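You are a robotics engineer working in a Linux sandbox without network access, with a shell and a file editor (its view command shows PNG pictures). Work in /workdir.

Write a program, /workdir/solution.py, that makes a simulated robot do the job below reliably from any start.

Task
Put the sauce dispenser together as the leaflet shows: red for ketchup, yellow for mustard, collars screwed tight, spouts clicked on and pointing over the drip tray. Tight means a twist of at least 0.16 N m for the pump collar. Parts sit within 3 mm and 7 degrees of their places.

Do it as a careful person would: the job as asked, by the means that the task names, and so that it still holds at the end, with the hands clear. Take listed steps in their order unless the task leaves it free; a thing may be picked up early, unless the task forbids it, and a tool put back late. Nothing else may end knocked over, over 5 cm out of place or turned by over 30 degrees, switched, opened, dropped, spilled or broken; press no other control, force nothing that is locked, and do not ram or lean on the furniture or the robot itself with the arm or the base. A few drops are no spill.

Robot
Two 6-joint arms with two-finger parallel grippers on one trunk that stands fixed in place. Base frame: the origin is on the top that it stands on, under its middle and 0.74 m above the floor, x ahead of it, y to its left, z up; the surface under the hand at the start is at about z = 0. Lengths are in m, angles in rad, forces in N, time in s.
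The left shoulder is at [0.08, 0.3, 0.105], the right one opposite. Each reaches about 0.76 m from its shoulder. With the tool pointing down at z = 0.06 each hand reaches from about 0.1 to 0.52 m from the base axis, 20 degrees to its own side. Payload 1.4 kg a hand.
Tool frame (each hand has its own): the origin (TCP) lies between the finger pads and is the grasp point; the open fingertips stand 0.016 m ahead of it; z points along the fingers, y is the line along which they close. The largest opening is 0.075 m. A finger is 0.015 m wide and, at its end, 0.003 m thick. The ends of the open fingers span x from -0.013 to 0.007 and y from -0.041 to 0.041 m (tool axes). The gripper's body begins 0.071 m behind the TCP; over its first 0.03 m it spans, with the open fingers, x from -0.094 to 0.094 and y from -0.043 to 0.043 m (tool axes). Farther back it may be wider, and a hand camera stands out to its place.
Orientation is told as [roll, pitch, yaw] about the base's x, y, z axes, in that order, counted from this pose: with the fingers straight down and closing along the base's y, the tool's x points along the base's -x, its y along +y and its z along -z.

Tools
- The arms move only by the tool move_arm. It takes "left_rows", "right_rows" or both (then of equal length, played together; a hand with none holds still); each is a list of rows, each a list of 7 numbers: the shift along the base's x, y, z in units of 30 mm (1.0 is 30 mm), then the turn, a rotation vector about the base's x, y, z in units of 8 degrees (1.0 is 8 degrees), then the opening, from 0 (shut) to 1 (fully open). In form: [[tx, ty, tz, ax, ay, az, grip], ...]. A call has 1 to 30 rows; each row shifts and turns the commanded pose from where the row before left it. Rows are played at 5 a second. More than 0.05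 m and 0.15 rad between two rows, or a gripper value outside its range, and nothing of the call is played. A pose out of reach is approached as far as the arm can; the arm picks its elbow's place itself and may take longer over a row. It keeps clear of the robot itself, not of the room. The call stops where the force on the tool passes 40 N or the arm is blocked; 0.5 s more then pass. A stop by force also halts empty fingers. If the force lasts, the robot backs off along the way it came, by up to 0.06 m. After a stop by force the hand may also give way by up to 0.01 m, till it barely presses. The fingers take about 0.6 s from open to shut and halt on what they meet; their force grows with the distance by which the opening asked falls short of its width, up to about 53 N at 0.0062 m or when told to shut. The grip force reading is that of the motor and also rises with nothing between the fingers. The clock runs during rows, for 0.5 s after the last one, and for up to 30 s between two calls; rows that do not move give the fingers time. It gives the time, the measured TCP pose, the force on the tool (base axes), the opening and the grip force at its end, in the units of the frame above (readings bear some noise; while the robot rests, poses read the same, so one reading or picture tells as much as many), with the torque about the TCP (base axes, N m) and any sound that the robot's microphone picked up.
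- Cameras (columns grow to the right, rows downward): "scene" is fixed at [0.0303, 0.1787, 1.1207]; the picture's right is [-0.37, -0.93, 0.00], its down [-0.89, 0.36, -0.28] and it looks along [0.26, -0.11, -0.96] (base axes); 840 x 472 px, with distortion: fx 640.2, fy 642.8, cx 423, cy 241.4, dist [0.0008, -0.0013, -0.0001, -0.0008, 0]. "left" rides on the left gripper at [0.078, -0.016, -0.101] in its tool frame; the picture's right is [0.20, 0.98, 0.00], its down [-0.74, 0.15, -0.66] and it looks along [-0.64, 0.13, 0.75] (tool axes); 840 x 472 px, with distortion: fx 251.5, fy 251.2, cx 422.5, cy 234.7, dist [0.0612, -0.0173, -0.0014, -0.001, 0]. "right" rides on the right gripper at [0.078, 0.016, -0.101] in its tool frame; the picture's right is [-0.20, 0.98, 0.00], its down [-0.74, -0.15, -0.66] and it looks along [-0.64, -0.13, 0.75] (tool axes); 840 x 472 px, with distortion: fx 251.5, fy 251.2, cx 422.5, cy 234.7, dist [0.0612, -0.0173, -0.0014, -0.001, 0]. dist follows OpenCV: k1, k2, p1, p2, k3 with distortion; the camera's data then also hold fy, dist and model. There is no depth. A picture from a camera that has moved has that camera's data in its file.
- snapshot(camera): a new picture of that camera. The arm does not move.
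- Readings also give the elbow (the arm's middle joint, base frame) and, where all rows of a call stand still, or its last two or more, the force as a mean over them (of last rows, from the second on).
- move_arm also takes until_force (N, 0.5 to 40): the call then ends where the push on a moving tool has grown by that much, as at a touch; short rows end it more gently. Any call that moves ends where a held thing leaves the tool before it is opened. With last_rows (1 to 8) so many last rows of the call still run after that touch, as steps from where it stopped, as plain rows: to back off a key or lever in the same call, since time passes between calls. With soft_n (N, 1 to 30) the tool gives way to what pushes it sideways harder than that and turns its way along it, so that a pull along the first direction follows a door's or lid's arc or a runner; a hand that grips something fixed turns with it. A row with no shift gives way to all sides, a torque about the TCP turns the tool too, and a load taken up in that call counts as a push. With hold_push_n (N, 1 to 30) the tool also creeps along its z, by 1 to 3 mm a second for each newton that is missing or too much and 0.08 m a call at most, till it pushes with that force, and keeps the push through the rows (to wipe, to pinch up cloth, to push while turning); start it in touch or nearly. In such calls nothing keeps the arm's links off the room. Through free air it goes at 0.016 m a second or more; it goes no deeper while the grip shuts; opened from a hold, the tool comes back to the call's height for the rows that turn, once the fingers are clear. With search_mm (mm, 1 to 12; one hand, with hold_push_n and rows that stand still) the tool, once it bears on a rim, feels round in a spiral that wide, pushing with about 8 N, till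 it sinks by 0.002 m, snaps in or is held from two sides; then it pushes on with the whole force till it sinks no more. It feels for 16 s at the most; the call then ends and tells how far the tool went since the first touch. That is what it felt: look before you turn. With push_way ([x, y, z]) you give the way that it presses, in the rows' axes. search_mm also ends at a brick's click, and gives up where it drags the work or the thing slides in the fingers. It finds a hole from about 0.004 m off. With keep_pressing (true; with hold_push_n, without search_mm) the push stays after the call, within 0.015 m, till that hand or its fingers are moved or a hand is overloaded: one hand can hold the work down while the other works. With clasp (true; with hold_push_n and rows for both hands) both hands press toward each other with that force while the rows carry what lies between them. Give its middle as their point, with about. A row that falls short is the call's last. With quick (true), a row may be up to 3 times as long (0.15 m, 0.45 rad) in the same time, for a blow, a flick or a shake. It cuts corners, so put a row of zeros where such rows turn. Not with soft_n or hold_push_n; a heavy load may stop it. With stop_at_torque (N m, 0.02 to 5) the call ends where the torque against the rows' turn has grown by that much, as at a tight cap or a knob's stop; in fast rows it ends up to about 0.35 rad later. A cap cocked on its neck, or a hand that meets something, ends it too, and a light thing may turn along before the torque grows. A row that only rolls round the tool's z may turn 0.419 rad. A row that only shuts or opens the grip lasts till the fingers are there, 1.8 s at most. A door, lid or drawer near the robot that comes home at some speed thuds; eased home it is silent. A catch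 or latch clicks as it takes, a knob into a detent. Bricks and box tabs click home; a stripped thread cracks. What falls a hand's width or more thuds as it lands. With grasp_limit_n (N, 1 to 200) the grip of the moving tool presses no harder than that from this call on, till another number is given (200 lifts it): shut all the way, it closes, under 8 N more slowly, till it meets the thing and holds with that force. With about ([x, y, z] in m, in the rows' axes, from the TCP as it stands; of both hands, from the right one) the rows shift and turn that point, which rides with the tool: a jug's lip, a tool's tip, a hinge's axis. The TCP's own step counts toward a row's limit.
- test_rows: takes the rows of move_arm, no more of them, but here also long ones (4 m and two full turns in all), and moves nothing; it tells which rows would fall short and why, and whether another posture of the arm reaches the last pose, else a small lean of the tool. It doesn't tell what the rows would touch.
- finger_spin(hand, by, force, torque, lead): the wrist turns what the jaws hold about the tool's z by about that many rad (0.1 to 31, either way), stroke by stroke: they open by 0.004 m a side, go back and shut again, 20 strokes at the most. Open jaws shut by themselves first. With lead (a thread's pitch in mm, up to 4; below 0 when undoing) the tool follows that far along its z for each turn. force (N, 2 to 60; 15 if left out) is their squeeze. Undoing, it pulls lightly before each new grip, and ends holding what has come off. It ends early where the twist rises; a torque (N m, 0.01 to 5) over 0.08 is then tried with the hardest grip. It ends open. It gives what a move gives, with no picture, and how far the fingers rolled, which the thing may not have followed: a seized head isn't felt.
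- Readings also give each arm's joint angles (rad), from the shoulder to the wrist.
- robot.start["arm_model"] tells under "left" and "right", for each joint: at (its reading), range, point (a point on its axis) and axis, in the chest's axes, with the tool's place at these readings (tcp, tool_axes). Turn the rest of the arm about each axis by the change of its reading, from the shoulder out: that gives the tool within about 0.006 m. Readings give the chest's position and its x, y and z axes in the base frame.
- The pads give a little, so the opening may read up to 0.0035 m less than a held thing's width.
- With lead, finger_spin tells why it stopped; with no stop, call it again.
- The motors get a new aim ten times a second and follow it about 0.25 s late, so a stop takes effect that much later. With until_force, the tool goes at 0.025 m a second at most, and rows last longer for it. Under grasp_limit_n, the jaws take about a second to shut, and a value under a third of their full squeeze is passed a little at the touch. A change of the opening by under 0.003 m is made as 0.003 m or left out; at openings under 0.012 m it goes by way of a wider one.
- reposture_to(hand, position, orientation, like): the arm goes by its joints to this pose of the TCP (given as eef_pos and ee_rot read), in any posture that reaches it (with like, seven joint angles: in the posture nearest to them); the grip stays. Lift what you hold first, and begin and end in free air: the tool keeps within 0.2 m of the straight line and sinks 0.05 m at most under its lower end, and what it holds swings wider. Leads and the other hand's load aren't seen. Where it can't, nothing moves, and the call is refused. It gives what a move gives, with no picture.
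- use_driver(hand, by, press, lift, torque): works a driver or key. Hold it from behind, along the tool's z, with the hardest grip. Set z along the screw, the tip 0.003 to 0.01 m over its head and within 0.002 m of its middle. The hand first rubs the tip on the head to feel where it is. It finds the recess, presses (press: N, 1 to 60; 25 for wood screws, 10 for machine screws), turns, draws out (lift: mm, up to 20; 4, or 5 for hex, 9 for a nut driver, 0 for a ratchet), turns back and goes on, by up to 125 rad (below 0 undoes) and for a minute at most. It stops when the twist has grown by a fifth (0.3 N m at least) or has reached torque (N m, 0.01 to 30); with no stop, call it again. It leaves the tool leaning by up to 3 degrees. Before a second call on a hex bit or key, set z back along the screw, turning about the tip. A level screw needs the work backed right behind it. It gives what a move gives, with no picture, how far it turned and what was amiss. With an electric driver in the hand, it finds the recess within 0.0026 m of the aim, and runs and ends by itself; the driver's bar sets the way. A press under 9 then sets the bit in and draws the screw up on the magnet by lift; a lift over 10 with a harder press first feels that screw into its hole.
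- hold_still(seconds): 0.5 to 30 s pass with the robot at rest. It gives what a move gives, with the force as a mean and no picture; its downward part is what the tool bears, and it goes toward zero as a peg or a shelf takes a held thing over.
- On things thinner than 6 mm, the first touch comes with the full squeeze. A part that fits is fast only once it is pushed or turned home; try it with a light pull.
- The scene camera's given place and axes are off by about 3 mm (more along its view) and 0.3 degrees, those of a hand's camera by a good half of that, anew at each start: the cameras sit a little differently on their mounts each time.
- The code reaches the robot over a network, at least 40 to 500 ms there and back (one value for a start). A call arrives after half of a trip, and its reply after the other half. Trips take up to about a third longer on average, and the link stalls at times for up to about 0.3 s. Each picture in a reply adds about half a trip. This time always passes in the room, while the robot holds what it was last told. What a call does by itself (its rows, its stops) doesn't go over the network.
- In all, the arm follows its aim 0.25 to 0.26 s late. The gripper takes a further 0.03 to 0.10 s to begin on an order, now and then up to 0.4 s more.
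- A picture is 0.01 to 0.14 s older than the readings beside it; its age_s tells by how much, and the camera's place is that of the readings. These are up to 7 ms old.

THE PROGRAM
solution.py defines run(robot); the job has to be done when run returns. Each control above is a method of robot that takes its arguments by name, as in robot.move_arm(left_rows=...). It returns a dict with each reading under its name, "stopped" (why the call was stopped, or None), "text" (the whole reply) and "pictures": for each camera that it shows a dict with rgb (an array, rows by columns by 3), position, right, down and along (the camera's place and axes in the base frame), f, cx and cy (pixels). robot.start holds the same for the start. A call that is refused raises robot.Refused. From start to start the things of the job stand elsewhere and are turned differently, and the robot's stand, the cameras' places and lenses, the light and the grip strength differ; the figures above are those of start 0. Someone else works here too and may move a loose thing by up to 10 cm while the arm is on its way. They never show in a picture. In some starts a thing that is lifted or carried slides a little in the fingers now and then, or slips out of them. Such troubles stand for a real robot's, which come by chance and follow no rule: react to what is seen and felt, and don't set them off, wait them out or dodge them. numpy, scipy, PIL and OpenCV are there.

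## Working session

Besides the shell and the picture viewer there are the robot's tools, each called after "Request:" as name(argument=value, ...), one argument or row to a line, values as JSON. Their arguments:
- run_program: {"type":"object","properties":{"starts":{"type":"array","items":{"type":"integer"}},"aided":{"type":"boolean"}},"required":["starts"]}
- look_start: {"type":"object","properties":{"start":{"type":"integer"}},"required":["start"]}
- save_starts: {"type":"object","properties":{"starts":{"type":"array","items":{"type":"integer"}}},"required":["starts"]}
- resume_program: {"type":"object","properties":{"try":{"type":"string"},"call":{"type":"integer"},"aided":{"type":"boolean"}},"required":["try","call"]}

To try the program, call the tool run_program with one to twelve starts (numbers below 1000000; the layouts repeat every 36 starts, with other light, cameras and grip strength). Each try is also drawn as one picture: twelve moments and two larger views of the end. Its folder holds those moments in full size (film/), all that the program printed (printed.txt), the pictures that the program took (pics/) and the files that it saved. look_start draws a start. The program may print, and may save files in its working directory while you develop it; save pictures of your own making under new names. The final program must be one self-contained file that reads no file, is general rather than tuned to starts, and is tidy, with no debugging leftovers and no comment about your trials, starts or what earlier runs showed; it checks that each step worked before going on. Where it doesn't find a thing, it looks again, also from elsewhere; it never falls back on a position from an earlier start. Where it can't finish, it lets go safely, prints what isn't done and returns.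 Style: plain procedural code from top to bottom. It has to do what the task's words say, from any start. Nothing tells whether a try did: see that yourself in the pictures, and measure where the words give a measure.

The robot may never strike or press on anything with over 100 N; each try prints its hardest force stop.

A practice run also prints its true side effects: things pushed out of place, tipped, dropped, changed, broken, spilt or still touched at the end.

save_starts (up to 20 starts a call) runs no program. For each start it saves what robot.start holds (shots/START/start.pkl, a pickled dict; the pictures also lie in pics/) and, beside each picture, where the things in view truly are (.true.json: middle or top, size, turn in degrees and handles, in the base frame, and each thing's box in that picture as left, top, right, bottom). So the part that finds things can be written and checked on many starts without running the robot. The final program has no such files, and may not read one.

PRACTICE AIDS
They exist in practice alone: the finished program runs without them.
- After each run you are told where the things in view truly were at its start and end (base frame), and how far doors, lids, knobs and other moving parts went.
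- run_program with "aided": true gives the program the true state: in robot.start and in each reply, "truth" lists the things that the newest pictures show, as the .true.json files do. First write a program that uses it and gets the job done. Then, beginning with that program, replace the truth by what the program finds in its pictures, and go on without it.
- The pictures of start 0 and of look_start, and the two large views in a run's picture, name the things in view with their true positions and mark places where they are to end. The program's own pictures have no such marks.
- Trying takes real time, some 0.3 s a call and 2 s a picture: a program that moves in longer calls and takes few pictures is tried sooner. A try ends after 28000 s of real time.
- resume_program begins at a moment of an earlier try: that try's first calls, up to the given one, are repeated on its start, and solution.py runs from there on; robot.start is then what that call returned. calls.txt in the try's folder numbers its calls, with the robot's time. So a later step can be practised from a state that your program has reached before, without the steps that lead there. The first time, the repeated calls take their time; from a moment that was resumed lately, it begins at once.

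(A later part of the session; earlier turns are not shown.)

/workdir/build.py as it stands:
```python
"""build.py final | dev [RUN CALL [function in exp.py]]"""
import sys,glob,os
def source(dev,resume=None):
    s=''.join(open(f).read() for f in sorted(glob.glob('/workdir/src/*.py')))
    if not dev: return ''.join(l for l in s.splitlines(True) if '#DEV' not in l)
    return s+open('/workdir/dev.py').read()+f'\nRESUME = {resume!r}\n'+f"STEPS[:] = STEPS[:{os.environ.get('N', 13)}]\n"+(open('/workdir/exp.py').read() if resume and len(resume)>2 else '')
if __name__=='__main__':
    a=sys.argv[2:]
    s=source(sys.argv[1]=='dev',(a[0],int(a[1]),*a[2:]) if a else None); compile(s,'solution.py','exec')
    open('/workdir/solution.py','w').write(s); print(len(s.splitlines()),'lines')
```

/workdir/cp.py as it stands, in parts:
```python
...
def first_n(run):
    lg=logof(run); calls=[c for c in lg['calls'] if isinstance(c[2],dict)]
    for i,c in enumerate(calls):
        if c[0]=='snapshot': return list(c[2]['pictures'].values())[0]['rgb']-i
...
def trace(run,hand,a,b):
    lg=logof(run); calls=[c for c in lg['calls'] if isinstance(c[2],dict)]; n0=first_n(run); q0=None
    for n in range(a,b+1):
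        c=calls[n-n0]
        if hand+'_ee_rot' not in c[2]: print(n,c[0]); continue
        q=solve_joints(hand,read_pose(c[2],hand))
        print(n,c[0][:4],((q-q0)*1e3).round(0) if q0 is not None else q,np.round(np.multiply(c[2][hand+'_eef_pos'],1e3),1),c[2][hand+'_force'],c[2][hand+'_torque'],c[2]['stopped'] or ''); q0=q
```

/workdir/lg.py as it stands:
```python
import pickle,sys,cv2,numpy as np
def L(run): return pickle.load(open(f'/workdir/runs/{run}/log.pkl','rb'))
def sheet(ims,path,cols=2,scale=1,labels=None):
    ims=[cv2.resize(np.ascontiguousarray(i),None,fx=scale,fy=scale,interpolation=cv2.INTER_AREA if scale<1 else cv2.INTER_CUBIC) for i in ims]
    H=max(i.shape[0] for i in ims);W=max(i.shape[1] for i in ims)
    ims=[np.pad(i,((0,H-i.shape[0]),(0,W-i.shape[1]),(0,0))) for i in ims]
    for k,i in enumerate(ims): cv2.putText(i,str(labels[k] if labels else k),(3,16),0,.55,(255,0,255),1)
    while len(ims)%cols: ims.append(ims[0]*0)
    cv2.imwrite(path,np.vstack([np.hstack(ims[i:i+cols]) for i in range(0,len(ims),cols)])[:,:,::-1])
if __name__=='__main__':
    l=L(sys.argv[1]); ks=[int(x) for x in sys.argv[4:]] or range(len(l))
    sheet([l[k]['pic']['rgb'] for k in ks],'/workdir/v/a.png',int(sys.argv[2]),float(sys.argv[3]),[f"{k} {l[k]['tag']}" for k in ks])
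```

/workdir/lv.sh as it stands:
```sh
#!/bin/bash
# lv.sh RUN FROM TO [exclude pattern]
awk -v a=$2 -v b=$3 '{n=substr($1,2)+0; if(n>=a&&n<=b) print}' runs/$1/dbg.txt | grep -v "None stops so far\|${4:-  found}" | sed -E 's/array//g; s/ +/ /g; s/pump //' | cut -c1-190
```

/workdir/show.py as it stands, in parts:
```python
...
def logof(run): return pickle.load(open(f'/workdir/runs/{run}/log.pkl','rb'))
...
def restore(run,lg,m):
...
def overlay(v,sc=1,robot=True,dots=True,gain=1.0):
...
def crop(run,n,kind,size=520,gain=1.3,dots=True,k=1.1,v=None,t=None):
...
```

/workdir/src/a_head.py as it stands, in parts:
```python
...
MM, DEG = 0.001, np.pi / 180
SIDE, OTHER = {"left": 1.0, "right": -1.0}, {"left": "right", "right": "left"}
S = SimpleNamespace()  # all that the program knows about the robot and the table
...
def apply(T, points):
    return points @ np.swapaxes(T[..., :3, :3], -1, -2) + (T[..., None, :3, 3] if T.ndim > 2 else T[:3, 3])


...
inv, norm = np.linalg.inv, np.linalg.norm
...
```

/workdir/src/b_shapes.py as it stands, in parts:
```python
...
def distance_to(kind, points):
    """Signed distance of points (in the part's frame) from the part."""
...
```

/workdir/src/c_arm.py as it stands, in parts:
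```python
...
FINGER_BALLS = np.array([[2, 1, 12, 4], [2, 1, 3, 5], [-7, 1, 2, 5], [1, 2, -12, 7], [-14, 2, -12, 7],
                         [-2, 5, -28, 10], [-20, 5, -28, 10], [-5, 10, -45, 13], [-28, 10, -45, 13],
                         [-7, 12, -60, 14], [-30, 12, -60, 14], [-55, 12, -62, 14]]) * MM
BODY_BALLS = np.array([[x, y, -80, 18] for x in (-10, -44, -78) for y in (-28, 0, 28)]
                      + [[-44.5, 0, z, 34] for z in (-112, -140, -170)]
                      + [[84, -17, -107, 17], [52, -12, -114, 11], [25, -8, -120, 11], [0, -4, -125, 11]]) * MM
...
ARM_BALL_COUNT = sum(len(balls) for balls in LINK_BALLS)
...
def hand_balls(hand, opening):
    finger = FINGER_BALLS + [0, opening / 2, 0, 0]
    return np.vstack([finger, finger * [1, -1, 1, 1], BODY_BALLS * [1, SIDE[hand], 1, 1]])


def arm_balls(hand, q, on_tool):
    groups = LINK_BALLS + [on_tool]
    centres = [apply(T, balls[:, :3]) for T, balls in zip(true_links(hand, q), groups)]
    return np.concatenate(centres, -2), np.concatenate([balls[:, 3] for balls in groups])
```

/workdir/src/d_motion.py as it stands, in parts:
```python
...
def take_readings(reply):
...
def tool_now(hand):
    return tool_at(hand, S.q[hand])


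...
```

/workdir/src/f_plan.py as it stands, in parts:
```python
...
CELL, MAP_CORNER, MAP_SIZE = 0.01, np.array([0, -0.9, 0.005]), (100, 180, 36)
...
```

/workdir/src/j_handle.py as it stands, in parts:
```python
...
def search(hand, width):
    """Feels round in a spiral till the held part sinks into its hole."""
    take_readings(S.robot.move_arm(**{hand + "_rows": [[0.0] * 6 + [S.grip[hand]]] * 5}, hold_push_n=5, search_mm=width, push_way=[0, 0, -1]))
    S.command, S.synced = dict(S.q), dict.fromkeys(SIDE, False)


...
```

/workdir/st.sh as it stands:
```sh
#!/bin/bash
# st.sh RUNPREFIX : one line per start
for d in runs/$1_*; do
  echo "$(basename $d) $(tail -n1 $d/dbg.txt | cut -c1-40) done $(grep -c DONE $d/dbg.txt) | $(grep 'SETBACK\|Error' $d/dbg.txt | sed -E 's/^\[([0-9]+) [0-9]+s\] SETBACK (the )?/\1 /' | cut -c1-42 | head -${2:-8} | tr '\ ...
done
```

Request:
run_program(
  starts=[7,20,23,24,26,27,28,29,30,31,32,33],
  aided=true,
)

```text
start 7: the program ran to its end; ended at 2171 s after 1245 calls; force stops 0; side effects: none; picture: runs/028_start7/film.png
truly, at the start (base frame, m): sauce dispenser middle [0.333, 0.298, 0.052], turned 9.0 degrees; drip tray middle [0.779, 0.31, 0.011], turned -37.0 degrees; pump barrel middle [0.614, 0.352, 0.049], turned -150.0 degrees; valve ball middle [0.272, -0.183, 0.01], turned -46.0 degrees; pump spring middle [0.46, 0.172, 0.02], turned -87.0 degrees; pump plunger middle [0.554, 0.076, 0.04], turned -136.0 degrees; pump barrel middle [0.232, -0.246, 0.049], turned -28.0 degrees; valve ball middle [0.438, -0.054, 0.01], turned -57.0 degrees; pump spring middle [0.267, 0.066, 0.02], turned -13.0 degrees; pump plunger middle [0.559, 0.191, 0.04], turned 92.0 degrees; pump collar middle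 [0.631, 0.502, 0.02], turned 103.0 degrees; pump spout middle [0.437, 0.512, 0.015], turned -148.0 degrees; pump collar middle [0.469, 0.017, 0.02], turned 129.0 degrees; pump spout middle [0.149, -0.038, 0.015], turned -39.0 degrees; ball rest middle [0.297, -0.099, 0.007], turned -135.0 degrees; yellow mustard refill middle [0.233, -0.516, 0.13], turned -130.0 degrees
truly, at the end (base frame, m): sauce dispenser middle [0.332, 0.298, 0.052], turned 9.0 degrees; drip tray middle [0.339, 0.246, 0.015], turned 9.0 degrees; pump plunger middle [0.268, 0.32, 0.135], turned -81.0 degrees; pump plunger middle [0.387, 0.339, 0.135], turned 111.0 degrees; pump collar middle [0.387, 0.338, 0.112], turned 111.0 degrees; pump spout middle [0.273, 0.285, 0.178], turned 8.0 degrees; pump collar middle [0.268, 0.32, 0.112], turned 176.0 degrees; pump spout middle [0.393, 0.304, 0.178], turned 10.0 degrees; yellow mustard refill middle [0.233, -0.516, 0.13], turned -130.0 degrees; ball rest middle [0.297, -0.099, 0.007], turned -135.0 degrees
Setback: the hand can't get to the barrel
Setback: the spout doesn't click on
Setback: the spout doesn't click on
Setback: the spout slipped out of the fingers
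Setback: the spout doesn't click on
The dispenser is put together.

start 20: the program did not end by itself; ended at 143 s after 70 calls; force stops 0; side effects: none; picture: runs/028_start20/film.png
truly, at the start (base frame, m): sauce dispenser middle [0.375, 0.164, 0.052], turned -89.0 degrees; drip tray middle [0.206, 0.326, 0.011], turned -63.0 degrees; pump barrel middle [0.277, 0.545, 0.049], turned -167.0 degrees; valve ball middle [0.486, -0.112, 0.024], turned 86.0 degrees; pump spring middle [0.303, 0.349, 0.02], turned -92.0 degrees; pump plunger middle [0.552, -0.067, 0.04], turned 111.0 degrees; pump barrel middle [0.47, -0.244, 0.049], turned -100.0 degrees; valve ball middle [0.543, -0.257, 0.01], turned 0.0 degrees; pump spring middle [0.577, 0.104, 0.02], turned 88.0 degrees; pump plunger middle [0.506, 0.255, 0.04], turned 19.0 degrees; pump collar middle [0.53, 0.176, 0.02], turned -54.0 degrees; pump spout middle [0.206, 0.136, 0.015], turned -63.0 degrees; pump collar middle [0.284, -0.176, 0.02], turned 177.0 degrees; pump spout middle [0.217, -0.032, 0.015], turned -4.0 degrees; ball rest middle [0.453, -0.081, 0.007], turned -69.0 degrees; leaflet middle [0.721, 0.143, 0.133], turned -89.0 degrees
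truly, at the end (base frame, m): sauce dispenser middle [0.375, 0.164, 0.052], turned -89.0 degrees; drip tray middle [0.206, 0.326, 0.011], turned -63.0 degrees; pump barrel middle [0.277, 0.545, 0.049], turned -167.0 degrees; valve ball middle [0.486, -0.112, 0.024], turned 86.0 degrees; pump spring middle [0.303, 0.349, 0.02], turned -92.0 degrees; pump plunger middle [0.552, -0.067, 0.04], turned 111.0 degrees; pump barrel middle [0.47, -0.244, 0.049], turned -100.0 degrees; valve ball middle [0.543, -0.257, 0.01], turned 0.0 degrees; pump spring middle [0.577, 0.104, 0.02], turned 88.0 degrees; pump plunger middle [0.506, 0.255, 0.04], turned 19.0 degrees; pump collar middle [0.53, 0.176, 0.02], turned -54.0 degrees; pump spout middle [0.206, 0.136, 0.015], turned -63.0 degrees; pump collar middle [0.284, -0.176, 0.02], turned 177.0 degrees; pump spout middle [0.217, -0.032, 0.015], turned -4.0 degrees

start 23: the program ran to its end; ended at 1057 s after 578 calls; force stops 1, the hardest at 40 N; side effects: none; picture: runs/028_start23/film.png
truly, at the start (base frame, m): sauce dispenser middle [0.278, -0.028, 0.052], turned 169.0 degrees; drip tray middle [0.532, 0.303, 0.011], turned -105.0 degrees; pump barrel middle [0.488, -0.039, 0.049], turned 77.0 degrees; valve ball middle [0.576, -0.289, 0.01], turned -35.0 degrees; pump spring middle [0.121, 0.174, 0.02], turned -154.0 degrees; pump plunger middle [0.377, -0.327, 0.04], turned 56.0 degrees; pump barrel middle [0.25, -0.183, 0.049], turned 18.0 degrees; valve ball middle [0.48, -0.431, 0.01], turned 176.0 degrees; pump spring middle [0.57, -0.382, 0.02], turned 3.0 degrees; pump plunger middle [0.545, -0.132, 0.04], turned 55.0 degrees; pump collar middle [0.413, 0.35, 0.02], turned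 -1.0 degrees; pump spout middle [0.406, 0.25, 0.015], turned 154.0 degrees; pump collar middle [0.357, -0.41, 0.02], turned 15.0 degrees; pump spout middle [0.196, -0.263, 0.015], turned -109.0 degrees; ball rest middle [0.48, -0.36, 0.007], turned -90.0 degrees; leaflet middle [0.7, -0.033, 0.133], turned -91.0 degrees
truly, at the end (base frame, m): sauce dispenser middle [0.278, -0.028, 0.052], turned 169.0 degrees; drip tray middle [0.287, 0.025, 0.015], turned 169.0 degrees; pump barrel middle [0.212, -0.048, 0.078], turned 86.0 degrees; pump spring middle [0.353, -0.202, 0.013], turned 116.0 degrees; pump plunger middle [0.377, -0.327, 0.04], turned 56.0 degrees; pump barrel middle [0.331, -0.07, 0.078], turned 51.0 degrees; valve ball middle [0.211, -0.048, 0.043], turned -42.0 degrees; pump spring middle [0.331, -0.07, 0.075], turned 51.0 degrees; pump plunger middle [0.545, -0.132, 0.04], turned 55.0 degrees; pump collar middle [0.413, 0.35, 0.02], turned -1.0 degrees; pump spout middle [0.406, 0.25, 0.015], turned 154.0 degrees; pump collar middle [0.357, -0.41, 0.02], turned 15.0 degrees; pump spout middle [0.196, -0.263, 0.015], turned -109.0 degrees; ball rest middle [0.48, -0.36, 0.007], turned -90.0 degrees
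Setback: the spring jams
Setback: the fingers missed the spring
Setback: the hand can't get to the spring
Setback: the hand can't get to the spring
Setback: the hand can't get to the spring
Setback: the hand can't get to the spring
Setback: the hand can't get to the spring
Setback: the hand can't get to the spring
Not done: spring (yellow), plunger (red), plunger (yellow), collar (red), collar (yellow), spout (red), spout (yellow)

start 24: the program ran to its end; ended at 1849 s after 986 calls; force stops 0; side effects: none; picture: runs/028_start24/film.png
truly, at the start (base frame, m): sauce dispenser middle [0.289, 0.114, 0.052], turned -117.0 degrees; drip tray middle [0.525, 0.34, 0.011], turned -102.0 degrees; pump barrel middle [0.434, 0.304, 0.049], turned -69.0 degrees; valve ball middle [0.553, 0.128, 0.01], turned -35.0 degrees; pump spring middle [0.356, 0.568, 0.02], turned 94.0 degrees; pump plunger middle [0.385, -0.141, 0.04], turned 65.0 degrees; pump barrel middle [0.312, -0.087, 0.049], turned -150.0 degrees; valve ball middle [0.513, -0.07, 0.01], turned -97.0 degrees; pump spring middle [0.579, -0.018, 0.02], turned -149.0 degrees; pump plunger middle [0.334, 0.289, 0.04], turned -28.0 degrees; pump collar middle [0.424, 0.456, 0.02], turned -155.0 degrees; pump spout middle [0.161, 0.36, 0.015], turned -82.0 degrees; pump collar middle [0.59, -0.178, 0.02], turned -67.0 degrees; pump spout middle [0.475, 0.073, 0.015], turned 163.0 degrees; ball rest middle [0.48, -0.16, 0.007], turned -90.0 degrees; leaflet middle [0.713, 0.171, 0.133], turned -91.0 degrees
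truly, at the end (base frame, m): sauce dispenser middle [0.289, 0.114, 0.052], turned -117.0 degrees; drip tray middle [0.242, 0.136, 0.015], turned -117.0 degrees; pump plunger middle [0.345, 0.152, 0.135], turned 100.0 degrees; pump plunger middle [0.29, 0.045, 0.135], turned -61.0 degrees; pump collar middle [0.345, 0.153, 0.112], turned 155.0 degrees; pump spout middle [0.314, 0.168, 0.178], turned -117.0 degrees; pump collar middle [0.289, 0.046, 0.112], turned -21.0 degrees; pump spout middle [0.258, 0.062, 0.178], turned -118.0 degrees
Setback: the spring is no longer where it was
Setback: the hand can't get to the plunger
The dispenser is put together.

start 26: the program ran to its end; ended at 1617 s after 920 calls; force stops 0; side effects: none; picture: runs/028_start26/film.png
truly, at the start (base frame, m): sauce dispenser middle [0.305, 0.136, 0.052], turned 18.0 degrees; drip tray middle [0.521, 0.453, 0.011], turned 103.0 degrees; pump barrel middle [0.449, 0.301, 0.049], turned 176.0 degrees; valve ball middle [0.583, -0.121, 0.01], turned 41.0 degrees; pump spring middle [0.313, 0.472, 0.02], turned -22.0 degrees; pump plunger middle [0.197, -0.141, 0.04], turned -70.0 degrees; pump barrel middle [0.509, -0.004, 0.049], turned -1.0 degrees; valve ball middle [0.492, -0.083, 0.01], turned 43.0 degrees; pump spring middle [0.36, -0.113, 0.02], turned -8.0 degrees; pump plunger middle [0.556, 0.189, 0.04], turned -86.0 degrees; pump collar middle [0.367, 0.57, 0.02], turned -38.0 degrees; pump spout middle [0.302, 0.37, 0.015], turned 172.0 degrees; pump collar middle [0.311, -0.284, 0.02], turned 176.0 degrees; pump spout middle [0.181, -0.078, 0.015], turned -75.0 degrees; ball rest middle [0.48, -0.16, 0.007], turned -90.0 degrees; leaflet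 middle [0.711, 0.14, 0.133], turned -87.0 degrees
truly, at the end (base frame, m): sauce dispenser middle [0.305, 0.136, 0.052], turned 18.0 degrees; drip tray middle [0.32, 0.085, 0.015], turned -162.0 degrees; pump plunger middle [0.238, 0.147, 0.135], turned -33.0 degrees; pump plunger middle [0.353, 0.184, 0.135], turned -104.0 degrees; pump collar middle [0.239, 0.147, 0.112], turned -128.0 degrees; pump spout middle [0.249, 0.114, 0.178], turned 17.0 degrees; pump collar middle [0.352, 0.185, 0.112], turned -136.0 degrees; pump spout middle [0.364, 0.151, 0.178], turned 18.0 degrees
The dispenser is put together.

start 27: the program ran to its end; ended at 2296 s after 1463 calls; force stops 0; side effects: none; picture: runs/028_start27/film.png
truly, at the start (base frame, m): sauce dispenser middle [0.447, 0.107, 0.052], turned -9.0 degrees; drip tray middle [0.545, 0.516, 0.011], turned 55.0 degrees; pump barrel middle [0.194, 0.092, 0.049], turned 137.0 degrees; valve ball middle [0.558, -0.231, 0.01], turned -155.0 degrees; pump spring middle [0.361, -0.05, 0.02], turned -18.0 degrees; pump plunger middle [0.407, -0.103, 0.04], turned 25.0 degrees; pump barrel middle [0.302, -0.19, 0.049], turned -19.0 degrees; valve ball middle [0.321, -0.25, 0.01], turned 97.0 degrees; pump spring middle [0.276, 0.058, 0.02], turned -100.0 degrees; pump plunger middle [0.343, 0.298, 0.04], turned 172.0 degrees; pump collar middle [0.397, 0.48, 0.02], turned 13.0 degrees; pump spout middle [0.265, 0.463, 0.015], turned -57.0 degrees; pump collar middle [0.393, -0.29, 0.02], turned 58.0 degrees; pump spout middle [0.251, -0.071, 0.015], turned 119.0 degrees; ball rest middle [0.48, -0.16, 0.007], turned -90.0 degrees; leaflet middle [0.72, 0.124, 0.133], turned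 -89.0 degrees
truly, at the end (base frame, m): sauce dispenser middle [0.447, 0.107, 0.052], turned -9.0 degrees; drip tray middle [0.436, 0.056, 0.015], turned -9.0 degrees; pump plunger middle [0.393, 0.147, 0.135], turned 50.0 degrees; pump plunger middle [0.511, 0.129, 0.135], turned 134.0 degrees; pump collar middle [0.392, 0.148, 0.112], turned -40.0 degrees; pump spout middle [0.387, 0.113, 0.178], turned -9.0 degrees; pump collar middle [0.511, 0.128, 0.112], turned 120.0 degrees; pump spout middle [0.506, 0.094, 0.178], turned -9.0 degrees
Setback: the spout won't go into its place
Setback: the spout won't go into its place
The dispenser is put together.

start 28: the program ran to its end; ended at 1942 s after 1175 calls; force stops 0; side effects: none; picture: runs/028_start28/film.png
truly, at the start (base frame, m): sauce dispenser middle [0.433, -0.003, 0.052], turned -156.0 degrees; drip tray middle [0.361, 0.354, 0.011], turned -7.0 degrees; pump barrel middle [0.527, 0.468, 0.049], turned 154.0 degrees; valve ball middle [0.235, -0.02, 0.01], turned 62.0 degrees; pump spring middle [0.37, 0.153, 0.02], turned -135.0 degrees; pump plunger middle [0.42, -0.364, 0.04], turned -81.0 degrees; pump barrel middle [0.568, -0.274, 0.049], turned 178.0 degrees; valve ball middle [0.343, -0.283, 0.01], turned -96.0 degrees; pump spring middle [0.397, -0.2, 0.02], turned 158.0 degrees; pump plunger middle [0.515, 0.25, 0.04], turned -156.0 degrees; pump collar middle [0.54, 0.385, 0.02], turned -75.0 degrees; pump spout middle [0.116, 0.134, 0.015], turned 114.0 degrees; pump collar middle [0.299, -0.206, 0.02], turned 132.0 degrees; pump spout middle [0.25, 0.066, 0.015], turned -175.0 degrees; ball rest middle [0.48, -0.26, 0.007], turned -90.0 degrees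; leaflet middle [0.721, 0.007, 0.133], turned -90.0 degrees
truly, at the end (base frame, m): sauce dispenser middle [0.433, -0.003, 0.052], turned -156.0 degrees; drip tray middle [0.41, 0.045, 0.015], turned 24.0 degrees; pump plunger middle [0.5, -0.007, 0.135], turned -34.0 degrees; pump plunger middle [0.392, -0.056, 0.135], turned 167.0 degrees; pump collar middle [0.501, -0.008, 0.112], turned -122.0 degrees; pump spout middle [0.485, 0.027, 0.176], turned -156.0 degrees; pump collar middle [0.391, -0.056, 0.112], turned 171.0 degrees; pump spout middle [0.378, -0.023, 0.178], turned -157.0 degrees
Setback: no free way for the arm
The dispenser is put together.

start 29: the program ran to its end; ended at 1598 s after 881 calls; force stops 0; side effects: none; picture: runs/028_start29/film.png
truly, at the start (base frame, m): sauce dispenser middle [0.22, 0.071, 0.052], turned 10.0 degrees; drip tray middle [0.515, 0.195, 0.011], turned 71.0 degrees; pump barrel middle [0.397, 0.132, 0.049], turned -179.0 degrees; valve ball middle [0.353, -0.373, 0.01], turned 107.0 degrees; pump spring middle [0.424, 0.272, 0.02], turned 14.0 degrees; pump plunger middle [0.241, -0.07, 0.04], turned 119.0 degrees; pump barrel middle [0.554, -0.132, 0.049], turned 110.0 degrees; valve ball middle [0.341, -0.213, 0.01], turned 131.0 degrees; pump spring middle [0.495, 0.041, 0.02], turned 20.0 degrees; pump plunger middle [0.322, 0.229, 0.04], turned -23.0 degrees; pump collar middle [0.34, 0.407, 0.02], turned -58.0 degrees; pump spout middle [0.421, 0.419, 0.015], turned 170.0 degrees; pump collar middle [0.246, -0.191, 0.02], turned -75.0 degrees; pump spout middle [0.407, -0.001, 0.015], turned -164.0 degrees; ball rest middle [0.48, -0.26, 0.007], turned -90.0 degrees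; leaflet middle [0.713, -0.029, 0.133], turned -86.0 degrees
truly, at the end (base frame, m): sauce dispenser middle [0.221, 0.071, 0.052], turned 10.0 degrees; drip tray middle [0.228, 0.019, 0.015], turned -170.0 degrees; pump plunger middle [0.156, 0.091, 0.135], turned 133.0 degrees; pump plunger middle [0.274, 0.113, 0.135], turned -38.0 degrees; pump collar middle [0.156, 0.092, 0.112], turned -138.0 degrees; pump spout middle [0.164, 0.054, 0.176], turned 10.0 degrees; pump collar middle [0.274, 0.113, 0.112], turned -50.0 degrees; pump spout middle [0.281, 0.078, 0.178], turned 11.0 degrees
The dispenser is put together.

start 30: the program ran to its end; ended at 2194 s after 1052 calls; force stops 0; side effects: none; picture: runs/028_start30/film.png
truly, at the start (base frame, m): sauce dispenser middle [0.192, -0.048, 0.052], turned -84.0 degrees; drip tray middle [0.536, 0.099, 0.011], turned 89.0 degrees; pump barrel middle [0.498, 0.385, 0.049], turned -139.0 degrees; valve ball middle [0.42, -0.078, 0.01], turned 114.0 degrees; pump spring middle [0.531, 0.302, 0.02], turned -57.0 degrees; pump plunger middle [0.456, -0.415, 0.04], turned -63.0 degrees; pump barrel middle [0.445, 0.049, 0.049], turned 3.0 degrees; valve ball middle [0.534, -0.136, 0.01], turned 155.0 degrees; pump spring middle [0.432, -0.154, 0.02], turned 118.0 degrees; pump plunger middle [0.213, 0.129, 0.04], turned -107.0 degrees; pump collar middle [0.332, 0.398, 0.02], turned 119.0 degrees; pump spout middle [0.404, 0.221, 0.015], turned -77.0 degrees; pump collar middle [0.359, -0.245, 0.02], turned -23.0 degrees; pump spout middle [0.347, 0.045, 0.015], turned 146.0 degrees; ball rest middle [0.48, -0.26, 0.007], turned -90.0 degrees; leaflet middle [0.725, 0.045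, 0.133], turned -90.0 degrees
truly, at the end (base frame, m): sauce dispenser middle [0.192, -0.047, 0.052], turned -84.0 degrees; drip tray middle [0.139, -0.051, 0.015], turned 96.0 degrees; pump plunger middle [0.217, 0.016, 0.135], turned 28.0 degrees; pump collar middle [0.218, 0.015, 0.112], turned 33.0 degrees; pump spout middle [0.18, 0.014, 0.177], turned -83.0 degrees; pump collar middle [0.229, -0.104, 0.112], turned 24.0 degrees; pump spout middle [0.195, -0.108, 0.178], turned -84.0 degrees
Setback: the tray slipped out of the fingers
The dispenser is put together.

start 31: the program ran to its end; ended at 1544 s after 869 calls; force stops 0; side effects: none; picture: runs/028_start31/film.png
truly, at the start (base frame, m): sauce dispenser middle [0.232, 0.162, 0.052], turned -179.0 degrees; drip tray middle [0.441, 0.279, 0.011], turned 73.0 degrees; pump barrel middle [0.511, 0.484, 0.049], turned 63.0 degrees; valve ball middle [0.407, -0.09, 0.01], turned 89.0 degrees; pump spring middle [0.433, 0.122, 0.02], turned 156.0 degrees; pump plunger middle [0.25, 0.003, 0.04], turned 6.0 degrees; pump barrel middle [0.327, -0.033, 0.049], turned 59.0 degrees; valve ball middle [0.539, 0.091, 0.01], turned 118.0 degrees; pump spring middle [0.446, 0.061, 0.02], turned -146.0 degrees; pump plunger middle [0.269, 0.29, 0.04], turned 6.0 degrees; pump collar middle [0.295, 0.56, 0.02], turned -11.0 degrees; pump spout middle [0.29, 0.388, 0.015], turned 17.0 degrees; pump collar middle [0.462, -0.312, 0.02], turned 109.0 degrees; pump spout middle [0.265, -0.247, 0.015], turned 150.0 degrees; ball rest middle [0.48, -0.16, 0.007], turned -90.0 degrees; leaflet middle [0.712, 0.053, 0.133], turned -91.0 degrees
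truly, at the end (base frame, m): sauce dispenser middle [0.232, 0.163, 0.052], turned -179.0 degrees; drip tray middle [0.23, 0.216, 0.015], turned 1.0 degrees; pump plunger middle [0.293, 0.132, 0.135], turned 1.0 degrees; pump plunger middle [0.173, 0.13, 0.135], turned -64.0 degrees; pump collar middle [0.293, 0.132, 0.112], turned -90.0 degrees; pump spout middle [0.293, 0.167, 0.178], turned -180.0 degrees; pump collar middle [0.173, 0.13, 0.112], turned -178.0 degrees; pump spout middle [0.173, 0.165, 0.178], turned -179.0 degrees
The dispenser is put together.

start 32: the program ran to its end; ended at 1580 s after 865 calls; force stops 0; side effects: none; picture: runs/028_start32/film.png
truly, at the start (base frame, m): sauce dispenser middle [0.2, 0.045, 0.052], turned 13.0 degrees; drip tray middle [0.502, 0.451, 0.011], turned -32.0 degrees; pump barrel middle [0.49, 0.24, 0.049], turned -101.0 degrees; valve ball middle [0.469, -0.054, 0.01], turned -156.0 degrees; pump spring middle [0.466, 0.345, 0.02], turned -61.0 degrees; pump plunger middle [0.269, -0.103, 0.04], turned -44.0 degrees; pump barrel middle [0.397, -0.024, 0.049], turned -135.0 degrees; valve ball middle [0.547, -0.329, 0.01], turned 135.0 degrees; pump spring middle [0.342, -0.107, 0.02], turned -134.0 degrees; pump plunger middle [0.423, 0.173, 0.04], turned -125.0 degrees; pump collar middle [0.365, 0.242, 0.02], turned -82.0 degrees; pump spout middle [0.492, 0.063, 0.015], turned 41.0 degrees; pump collar middle [0.357, -0.221, 0.02], turned 119.0 degrees; pump spout middle [0.553, -0.135, 0.015], turned 171.0 degrees; ball rest middle [0.48, -0.26, 0.007], turned -90.0 degrees; leaflet middle [0.704, 0.086, 0.133], turned -93.0 degrees
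truly, at the end (base frame, m): sauce dispenser middle [0.2, 0.045, 0.052], turned 13.0 degrees; drip tray middle [0.21, -0.007, 0.015], turned 13.0 degrees; pump plunger middle [0.135, 0.063, 0.135], turned -6.0 degrees; pump plunger middle [0.252, 0.088, 0.135], turned -147.0 degrees; pump collar middle [0.135, 0.063, 0.112], turned -142.0 degrees; pump spout middle [0.143, 0.029, 0.178], turned 14.0 degrees; pump collar middle [0.252, 0.089, 0.112], turned 167.0 degrees; pump spout middle [0.261, 0.052, 0.177], turned 14.0 degrees
The dispenser is put together.

start 33: the program ran to its end; ended at 2065 s after 1011 calls; force stops 0; side effects: none; picture: runs/028_start33/film.png
truly, at the start (base frame, m): sauce dispenser middle [0.232, 0.063, 0.052], turned -45.0 degrees; drip tray middle [0.271, 0.208, 0.011], turned 136.0 degrees; pump barrel middle [0.112, -0.075, 0.049], turned -149.0 degrees; valve ball middle [0.56, 0.016, 0.01], turned -69.0 degrees; pump spring middle [0.426, 0.124, 0.02], turned 42.0 degrees; pump plunger middle [0.395, -0.109, 0.04], turned -12.0 degrees; pump barrel middle [0.323, -0.124, 0.049], turned 44.0 degrees; valve ball middle [0.595, -0.169, 0.01], turned -177.0 degrees; pump spring middle [0.402, -0.002, 0.02], turned -94.0 degrees; pump plunger middle [0.1, 0.02, 0.04], turned -173.0 degrees; pump collar middle [0.158, 0.369, 0.02], turned -172.0 degrees; pump spout middle [-0.072, 0.082, 0.015], turned 98.0 degrees; pump collar middle [0.445, -0.185, 0.02], turned 76.0 degrees; pump spout middle [0.475, 0.074, 0.015], turned 159.0 degrees; leaflet middle [0.473, 0.317, 0.133], turned -44.0 degrees; ball rest middle [0.523, -0.057, 0.007], turned -45.0 degrees
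truly, at the end (base frame, m): sauce dispenser middle [0.232, 0.062, 0.052], turned -45.0 degrees; drip tray middle [0.196, 0.023, 0.015], turned 135.0 degrees; pump plunger middle [0.212, 0.127, 0.135], turned 28.0 degrees; pump plunger middle [0.296, 0.043, 0.135], turned -130.0 degrees; pump collar middle [0.297, 0.042, 0.112], turned -167.0 degrees; pump spout middle [0.187, 0.102, 0.178], turned -45.0 degrees; pump collar middle [0.212, 0.127, 0.112], turned 130.0 degrees; pump spout middle [0.272, 0.018, 0.178], turned -45.0 degrees; leaflet middle [0.473, 0.317, 0.133], turned -44.0 degrees; utensil crock middle [0.078, 0.757, 0.085], turned -49.0 degrees
Setback: no free way for the arm
The dispenser is put together.
```

```bash
cd /workdir; ./st.sh 028 | cut -c1-330; tail -n 3 runs/028_start20/dbg.txt | cut -c1-200; cat runs/028_start20/printed.txt | tail; ls runs/028_start20; free -m; dmesg 2>/dev/null | tail -3
```

```text
028_start20 [36 64s] MAP [] missing [] done 0 | 
028_start23 [578 1057s] cpu 110 rss 480 done 6 | 438 spring jams;462 fingers missed the spring;499 hand can't get to the spring;515 hand can't get to the spring;524 hand can't get to the spring;541 hand can't get to the spring;558 hand can't get to the spring;575 hand can't get to the spring;
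028_start24 [986 1848s] cpu 139 rss 463 done 13 | 317 spring is no longer where it was;398 hand can't get to the plunger;
028_start26 [920 1616s] cpu 136 rss 420 done 13 | 
028_start27 [1463 2295s] cpu 170 rss 445 done 13 | 1155 spout won't go into its place;1376 spout won't go into its place;
028_start28 [1175 1942s] cpu 130 rss 462 done 13 | 1046 no free way for the arm;
028_start29 [881 1597s] cpu 139 rss 479 done 13 | 
028_start30 [1052 2192s] cpu 142 rss 449 done 13 | 83 tray slipped out of the fingers;
028_start31 [869 1543s] cpu 126 rss 512 done 13 | 
028_start32 [865 1580s] cpu 136 rss 491 done 13 | 
028_start33 [1011 2063s] cpu 159 rss 449 done 13 | 837 no free way for the arm;
028_start7 [1243 2171s] cpu 219 rss 402 done 13 | 239 hand can't get to the barrel;950 spout doesn't click on;999 spout doesn't click on;1025 spout slipped out of the fingers;1087 spout doesn't click on;
[36 64s]   found spring None [1.2  1.2  0.97] [0.302 0.35 ] err [-1.  1.  0.]
[36 64s]   found tray None [1.42] [0.205 0.326] err [-1.   0.1  1.2 -0.1]
[36 64s] MAP [] missing []
calls.txt
dbg.txt
film
film.png
pics
printed.txt
solution.py
               total        used        free      shared  buff/cache   available
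Mem:            3984         362        3578          13         285        3622
Swap:              0           0           0
```

```bash
cd /workdir; ./lv.sh 028_start23 385 530 | cut -c1-200
```

```text
[395 734s] lined 2 7 1.2 bear 0.80 [-0.589 1.039 1.243 0.549 -0. -0.045] held 0.58 0.62 [ 0.19 -0.473 0.269 -0.159 -0.175 0.002] rel (([ 2.6, 3.8, -3.5]), 0)
[400 742s] sunk False [166.9, 163.5, 163.0, 162.9] [ 0.497 0.481 -3.492] [ 0.652 -0.003 -3.492]
[401 742s] NOTE move_arm None the right tool went since the first touch: [0.0014, 0.0067, -0.0006]
[401 760s] searched False [ 4.674 10.108 -4.424] (([ 6.5, 13.1, -12.5]), 0)
[404 764s] slid? 0.49 0.64 [-0.244 -0.893 -0.454 -0.173 -0.078 -0.006]
[404 764s] high bear 0.68 [-0.295 1.18 1.336 0.39 0.061 -0.22 ] held 0.49 0.64 [-0.3 -0.771 -0.444 -0.173 -0.078 -0.006] rel (([ 5.8, 7. , -4.2]), 14) aim [ 1.179 1.564 -1.577]
[416 778s] lined 4 5 0.5 bear 0.76 [-1.081 2.047 1.588 0.383 0.093 -0.336] held 0.49 0.64 [-0.3 -0.771 -0.444 -0.173 -0.078 -0.006] rel (([ 5. , 6.4, -5.6]), 18)
[421 786s] sunk False [165.0, 162.6, 162.0, 161.9] [ 0.972 2.691 -4.833] [ 1.143 1.696 -4.833]
[422 786s] NOTE move_arm None the right tool went since the first touch: [0.0021, 0.0053, -0.0026]
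[422 804s] searched False [ 6.622 11.21 -7.901] (([ 8.9, 15.2, -16. ]), 18)
[425 807s] slid? 0.31 0.42 [ 0.411 -0.095 -4.267 -0.058 -0.209 -0.016]
[425 807s] slid? 0.42 0.52 [ 0.159 0.052 1.24 0.016 -0.066 -0.002]
[425 807s] high bear 0.78 [-1.315 1.69 1.379 0.49 -0.071 -0.119] held 0.31 0.42 [ 0.262 -0.052 -4.285 -0.058 -0.209 -0.016] rel (([ 8.9, 10.9, -10.2]), 32) aim [ 2.767 2.304 -2.696]
[432 816s] lined 2 3 0.6 bear 0.77 [-0.711 1.299 0.919 0.467 -0.135 -0.186] held 0.31 0.42 [ 0.262 -0.052 -4.285 -0.058 -0.209 -0.016] rel (([ 7.7, 9.7, -10.8]), 38)
[437 823s] sunk True [170.4, 166.6, 162.7, 160.2] [ 3.193 2.437 -9.672] [ 3.054 2.573 -9.672]
[438 825s] lowered [0.811 1.473 9.084] [0.2, 1.0, 3.7]
[438 825s] SETBACK the spring jams
[449 847s] set down [46.3, 41.1, 35.6] [ 0.354 -0.201 -0.008]
[452 851s] PICK spring right 1.17 tilt 21 21 at [ 0.354 -0.202] to [ 0.215 -0.048 0.108] 
[455 857s] loose spring 0.37 0.43 [-5.621 -2.759 0. ] err [-4.8 -2.5 7. ]
[459 863s] loose spring 0.41 0.41 [-4.035 -0.998 0. ] err [-8.9 -3.5 7. ]
[461 866s] miss [-0.874 0.387 0.152]
[462 868s] SETBACK the fingers missed the spring
[485 909s] PICK spring right 2.65 tilt 38 54 at [ 0.371 -0.197] to [ 0.215 -0.048 0.108] lying
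[489 917s] loose spring 0.56 0.67 [-2.171 2.388 -0. ] err [-2.6 -0.8 -0.3]
[492 922s] loose spring 0.49 0.6 [-0.409 1.843 -0. ] err [-3.1 1.2 -0.3]
[499 933s] miss [ 6.974 4.711 -2.551]
[499 933s] SETBACK the hand can't get to the spring
[502 937s] PICK spring right 3.16 tilt 38 54 at [ 0.368 -0.192] to [ 0.215 -0.048 0.108] lying
[505 942s] loose spring 0.58 0.74 [ 1.193 -1.18 -0. ] err [-1.8 -0.1 -0.3]
[508 947s] loose spring 0.5 0.84 [ 0.537 -0.183 -0. ] err [-1.2 -0.5 -0.3]
[515 957s] miss [ 7.855 1.764 -2.411]
[515 957s] SETBACK the hand can't get to the spring
[518 961s] PICK spring right 3.74 tilt 41 51 at [ 0.37 -0.194] to [ 0.215 -0.048 0.108] lying
[521 966s] loose spring 0.55 0.75 [ 0.302 0.197 -0. ] err [-1. -0.1 -0.3]
[524 969s] NOTE move_arm stopped in row 7 (right hand): the force on the tool passed its limit at 40 N (the readings are from after the stop); the commanded pose is now the measured one stop
[524 972s] SETBACK the hand can't get to the spring
[528 976s] PICK spring right 4.15 tilt 38 54 at [ 0.37 -0.194] to [ 0.215 -0.048 0.108] lying
```

```bash
cd /workdir; ./lv.sh 028_start23 355 395 | cut -c1-200;  ./lv.sh 028_start23 528 578 | cut -c1-160; python3 show.py 028_start23 | tr ' ' '\n' | awk -F: '$1>360' | tr '\n' ' '
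```

```text
[357 672s] sunk True [170.9, 168.1, 165.1, 162.3, 158.1] [-1.739 -1.205 -7.703] [-1.286 -0.892 -7.703]
[358 675s] lowered [-1.644 -1.924 -1.072] [1.1, 0.5, 0.8]
[361 679s] mouth 0.83 bear 0.74 [-0.395 0.961 -0.892 0.344 -0.114 0.102]
[361 679s] DONE spring red
[362 679s] PICK spring right 1.54 tilt 33 33 at [0.123 0.175] to [ 0.215 -0.048 0.108] 
[365 687s] loose spring 0.45 0.62 [-1.862 4.823 0. ] err [0.1 5.8 0. ]
[369 694s] loose spring 0.45 0.69 [-2.329 3.376 0. ] err [-2.2 9.2 0. ]
[370 694s] NOTE move_arm None right hand out of reach, approached as far as the arm can: row 1 (row 1: the arm would meet the robot's body; short by 0.006 m and 0.017 rad)
[372 697s] NOTE move_arm None right hand out of reach, approached as far as the arm can: row 1 (row 1: the arm would meet the robot's body; short by 0.008 m and 0.017 rad)
[378 707s] miss [-0.731 0.126 -1.363]
[381 710s] lifted 25.2 held 0.46 0.68 [ 0.525 -0.154 0.122 -0.003 -0.255 0.002] err [-1.9 8.7 -0.1]
[383 718s] high bear 0.82 [-1.151 1.265 1.399 0.545 -0.006 0.051] held 0.58 0.62 [ 0.19 -0.473 0.269 -0.159 -0.175 0.002] rel (([ 3.1, 4.5, -2.7]), 1) aim [0. 0. 0.]
[395 734s] lined 2 7 1.2 bear 0.80 [-0.589 1.039 1.243 0.549 -0. -0.045] held 0.58 0.62 [ 0.19 -0.473 0.269 -0.159 -0.175 0.002] rel (([ 2.6, 3.8, -3.5]), 0)
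[528 976s] PICK spring right 4.15 tilt 38 54 at [ 0.37 -0.194] to [ 0.215 -0.048 0.108] lying
[531 982s] loose spring 0.58 0.73 [-1.125 1.054 -0. ] err [-2.1 1. -0.3]
[534 986s] loose spring 0.49 0.81 [ 0.042 0.377 -0. ] err [-2.1 1.4 -0.3]
[541 997s] miss [ 6.087 3.641 -2.517]
[541 997s] SETBACK the hand can't get to the spring
[544 1001s] PICK spring right 4.65 tilt 41 51 at [ 0.369 -0.192] to [ 0.215 -0.048 0.108] lying
[547 1006s] loose spring 0.56 0.85 [ 0.922 -1.848 -0. ] err [-1.2 -0.5 -0.3]
[551 1012s] loose spring 0.48 0.66 [ 0.221 0.282 -0. ] err [-1. -0.1 -0.3]
[558 1024s] miss [ 8.788 4.509 -2.626]
[558 1024s] SETBACK the hand can't get to the spring
[561 1028s] PICK spring right 5.15 tilt 38 54 at [ 0.37 -0.194] to [ 0.215 -0.048 0.108] lying
[564 1033s] loose spring 0.57 0.83 [-0.955 -0.25 -0. ] err [-1.9 -0.4 -0.3]
[568 1039s] loose spring 0.49 0.6 [-0.624 1.62 -0. ] err [-2.6 1.3 -0.3]
[575 1050s] miss [ 5.5 4.89 -2.527]
[575 1050s] SETBACK the hand can't get to the spring
[578 1057s] cpu 110 rss 480
361:seated 365:loose 369:loose 381:held 383:high 395:hover 416:hover 432:hover 455:loose 459:loose 469:scene 474:scene 479:again 482:again 485:again 489:loose 492:loose 505:loose 508:loose 521:loose 531:loose 534:loose 547:loose 551:loose 564:loose 568:loose 
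```

```bash
cd /workdir; cat > t.py <<'EOF'
from show import *
run='028_start23'
ims=[crop(run,n,'spring',420,1.3,True,2.0) for n in (369,381,395,416,459)]
lg=logof(run); m=[m for m in lg['views'] if m['n']==492][-1]; v=restore(run,lg,m); ims.append(cv2.resize(overlay(v,1,False),(747,420))[:,160:580])
sheet(ims,'/workdir/v/a.png',3,1,['369','381','395','416','459','492'])
EOF
python3 t.py
```

```text
(no output)
```

View /workdir/v/a.png

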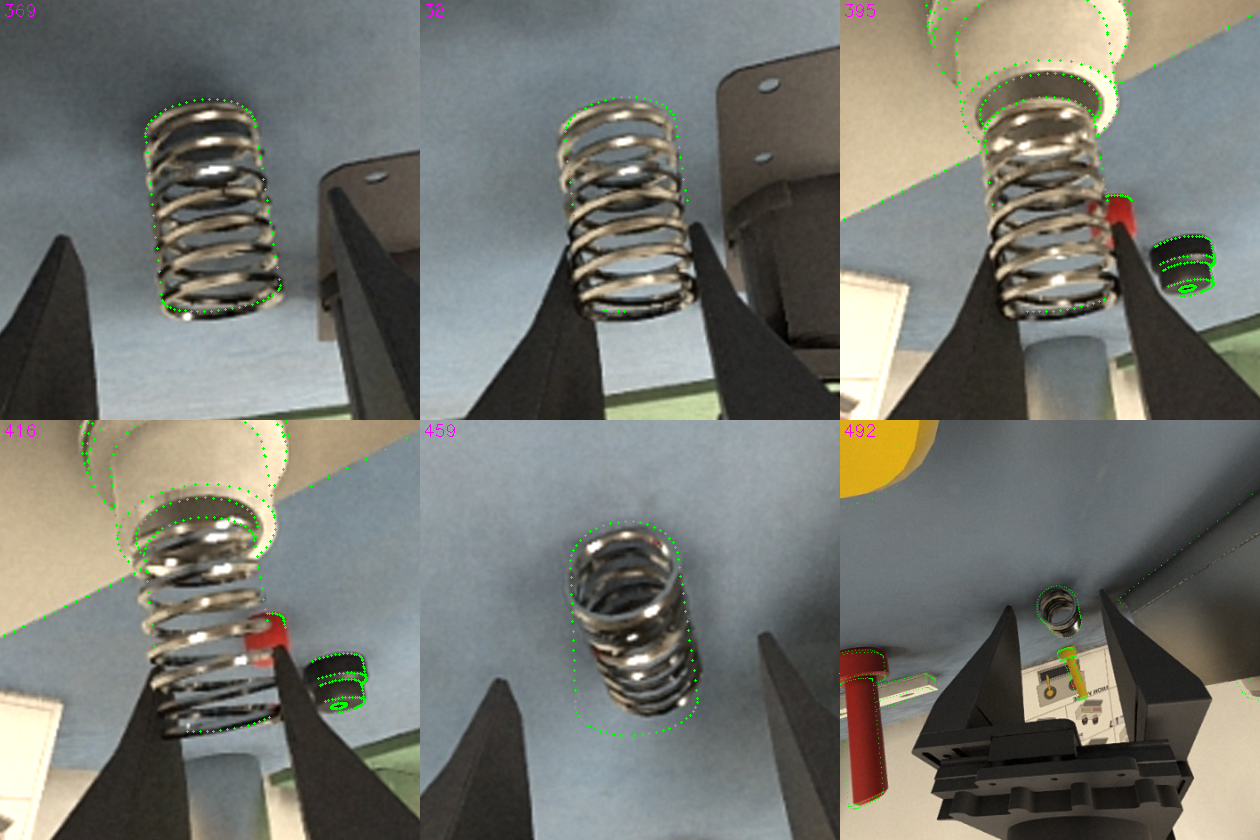

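```bash
cd /workdir; cat > t.py <<'EOF'
from cp import *
run='028_start23'
lg=logof(run); m=[m for m in lg['views'] if m['n']==492][-1]; v=restore(run,lg,m)
S.held=dict.fromkeys(SIDE); S.room=np.ones(MAP_SIZE)
trace(run,'right',490,499)
calls=[c for c in lg['calls'] if isinstance(c[2],dict)]; n0=first_n(run)
take_readings(calls[499-n0][2])
c,r=arm_balls('right',S.q['right'],hand_balls('right',S.opening['right']))
print('q',S.q['right'], 'tool',tool_now('right')[:3])
print('table',np.sort(c[:,2]-r)[:4]/MM,np.argsort(c[:,2]-r)[:4]-ARM_BALL_COUNT)
for t in S.things:
    g=distance_to(t.kind,apply(inv(t.T),c))-r
    if g.min()<0.03: print(t.kind,t.state,g.min()/MM,g.argmin()-ARM_BALL_COUNT, t.T[:3,3])
print(len(FINGER_BALLS)*2, len(BODY_BALLS))
EOF
python3 t.py; grep -h -A9 "high bear" runs/02[3-8]_start*/dbg.txt > /dev/null; python3 - <<'EOF'
import glob,re
for f in sorted(glob.glob('/workdir/runs/02[4-8]_start*/dbg.txt')):
    kind=None; cur=[]
    for l in open(f):
        m=re.search(r'PICK (\w+) \w+ \S+ tilt (\d+) (\d+)',l)
        if m:
            if kind=='spring' and cur: print(f[14:25],tilt,' '.join(cur))
            kind=m.group(1); tilt=m.group(3); cur=[]
        if kind=='spring':
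            m=re.search(r'lined .* rel \(\(?(?:array\()?\[([^\]]*)\]\)?, (\d+)',l)
            if m: cur.append('['+re.sub(r'\s','',m.group(1))+']'+m.group(2)+'°')
            m=re.search(r'sunk (\w+).*\s(\S+)\s*\]$',l)
            if m: cur.append('IN' if m.group(1)=='True' else 'z%.1f'%float(m.group(2)))
            m=re.search(r'searched (\w+)',l)
            if m: cur.append('S+' if m.group(1)=='True' else 'S-')
EOF
```

```text
490 repo [ 0.073 -0.265  2.415  0.483  0.358  0.216] [ 320.  -231.5   51.7] [-0.6, 0.3, 0.1] [0.02, 0.02, -0.06] 
491 move [  63.  129.   48. -196.  -25.  -51.] [ 334.3 -214.6   18.7] [-3.7, -0.9, 5.6] [-0.17, -0.08, -0.14] 
492 snapshot
493 move [ 3. -1.  1. -3. -6. -8.] [ 334.5 -214.3   18.6] [-4.2, -3.0, 8.8] [-0.31, -0.08, -0.14] 
494 move [ 0.  1. -2.  2. -2. -3.] [ 334.6 -214.4   18.6] [-3.1, -1.5, 6.4] [-0.27, -0.04, -0.13] 
495 move [ 4. -1.  0.  0. -5. -0.] [ 334.5 -214.1   18.6] [-1.4, -1.5, 6.4] [-0.22, -0.07, -0.12] 
496 repo [-1.  1. -2.  3.  0.  1.] [ 334.4 -214.5   18.6] [-1.7, -1.5, 1.9] [-0.13, -0.12, -0.04] 
497 move [ 2.  0.  0. -1. -3. -2.] [ 334.5 -214.2   18.5] [-2.5, -1.6, 5.6] [-0.2, -0.01, -0.14] 
498 move [-1.  0. -0.  0.  1.  1.] [ 334.6 -214.5   18.5] [-3.3, -1.0, 8.3] [-0.24, -0.01, -0.13] 
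499 move [ 1. -0.  0. -0. -1. -1.] [ 334.5 -214.2   18.5] [-1.8, -0.5, 5.3] [-0.19, 0.01, -0.06] 
q [ 0.144 -0.135  2.461  0.287  0.318  0.154] tool [[-0.801 -0.401  0.444  0.329]
 [-0.231  0.892  0.389 -0.214]
 [-0.552  0.209 -0.807  0.022]]
table [ 1.293  7.558  8.717 13.334] [ 12  13 -13  14]
spout loose 20.011652954127843 36 [ 0.23  -0.275 -0.   ]
spring loose 11.450026108300287 0 [ 0.368 -0.192  0.013]
24 16
026_start16 36 [-0.2,0.,0.6]1° IN
026_start16 51 [-2.,0.9,0.6]0° z1.3 S- [-1.,1.8,0.6]1° z0.6 S+
026_start18 21 [1.8,0.,-0.5]0° z-1.0 S- [2.7,0.1,-3.9]10° z-4.1 S- [3.7,-0.4,-4.3]14° z-4.9 S- [7.,-1.6,-6.1]28° z-6.4 S- [9.4,-1.8,-7.6]39° z-6.9 S-
026_start18 21 [2.2,-0.1,-0.2]1° IN
026_start18 75 [1.1,0.9,0.6]179° IN
026_start19 18 [0.6,0.3,-0.4]1° IN
026_start19 18 [2.2,-0.7,-2.7]1° z-3.1 S+
026_start22 18 [0.4,0.8,1.4]1° IN
026_start22 24 [0.,-0.3,0.2]1° z-0.7 S+
026_start3/ 30 [-0.5,0.4,0.7]1° z0.3 S+
026_start3/ 21 [0.1,-0.5,1.]1° IN
026_start7/ 18 [1.3,-0.3,-1.6]1° z-2.1 S+
026_start7/ 21 [0.,0.4,0.3]1° IN
028_start23 24 [-4.2,-2.4,3.4]2° z3.7 S- [-4.1,-3.,3.2]1° IN
028_start23 33 [2.6,3.8,-3.5]0° z-3.5 S- [5.,6.4,-5.6]18° z-4.8 S- [7.7,9.7,-10.8]38° IN
028_start24 18 [2.3,1.1,-1.1]1° IN
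028_start24 30 [1.,0.9,0.8]0° IN
028_start26 21 [0.,-0.8,-0.]1° IN
028_start26 24 [-0.6,-0.2,0.4]1° IN
028_start27 18 [0.9,-0.3,-1.2]1° IN
028_start27 27 [1.4,-1.3,-0.6]1° z-0.5 S+
028_start28 33 [-2.7,0.5,1.2]1° z-0.2 S- [0.,-0.2,-0.9]1° z0.6 S- [-1.6,0.3,2.]1° z1.1 S- [-2.5,0.3,0.8]2° IN
028_start28 21 [-0.8,0.7,-0.3]1° IN
028_start29 18 [1.,0.1,0.9]2° IN
028_start29 24 [-0.7,-1.5,0.8]0° IN
028_start30 18 [-1.5,-1.1,1.5]1° IN
028_start30 27 [-0.3,2.,1.5]2° IN
028_start31 18 [1.5,-0.7,-0.6]1° IN
028_start31 21 [0.5,0.3,0.5]1° z-0.0 S+
028_start32 18 [-1.,1.6,1.6]2° z2.3 S- [-0.9,1.1,2.2]2° IN
028_start32 21 [-0.5,-0.2,1.6]4° IN
028_start33 21 [-0.2,0.3,0.6]1° IN
028_start33 15 [-0.1,1.,-0.3]2° IN
028_start7/ 18 [0.9,0.7,-1.]1° IN
028_start7/ 21 [-3.3,-0.5,1.4]1° z2.0 S- [-3.,-0.4,2.]1° IN
```

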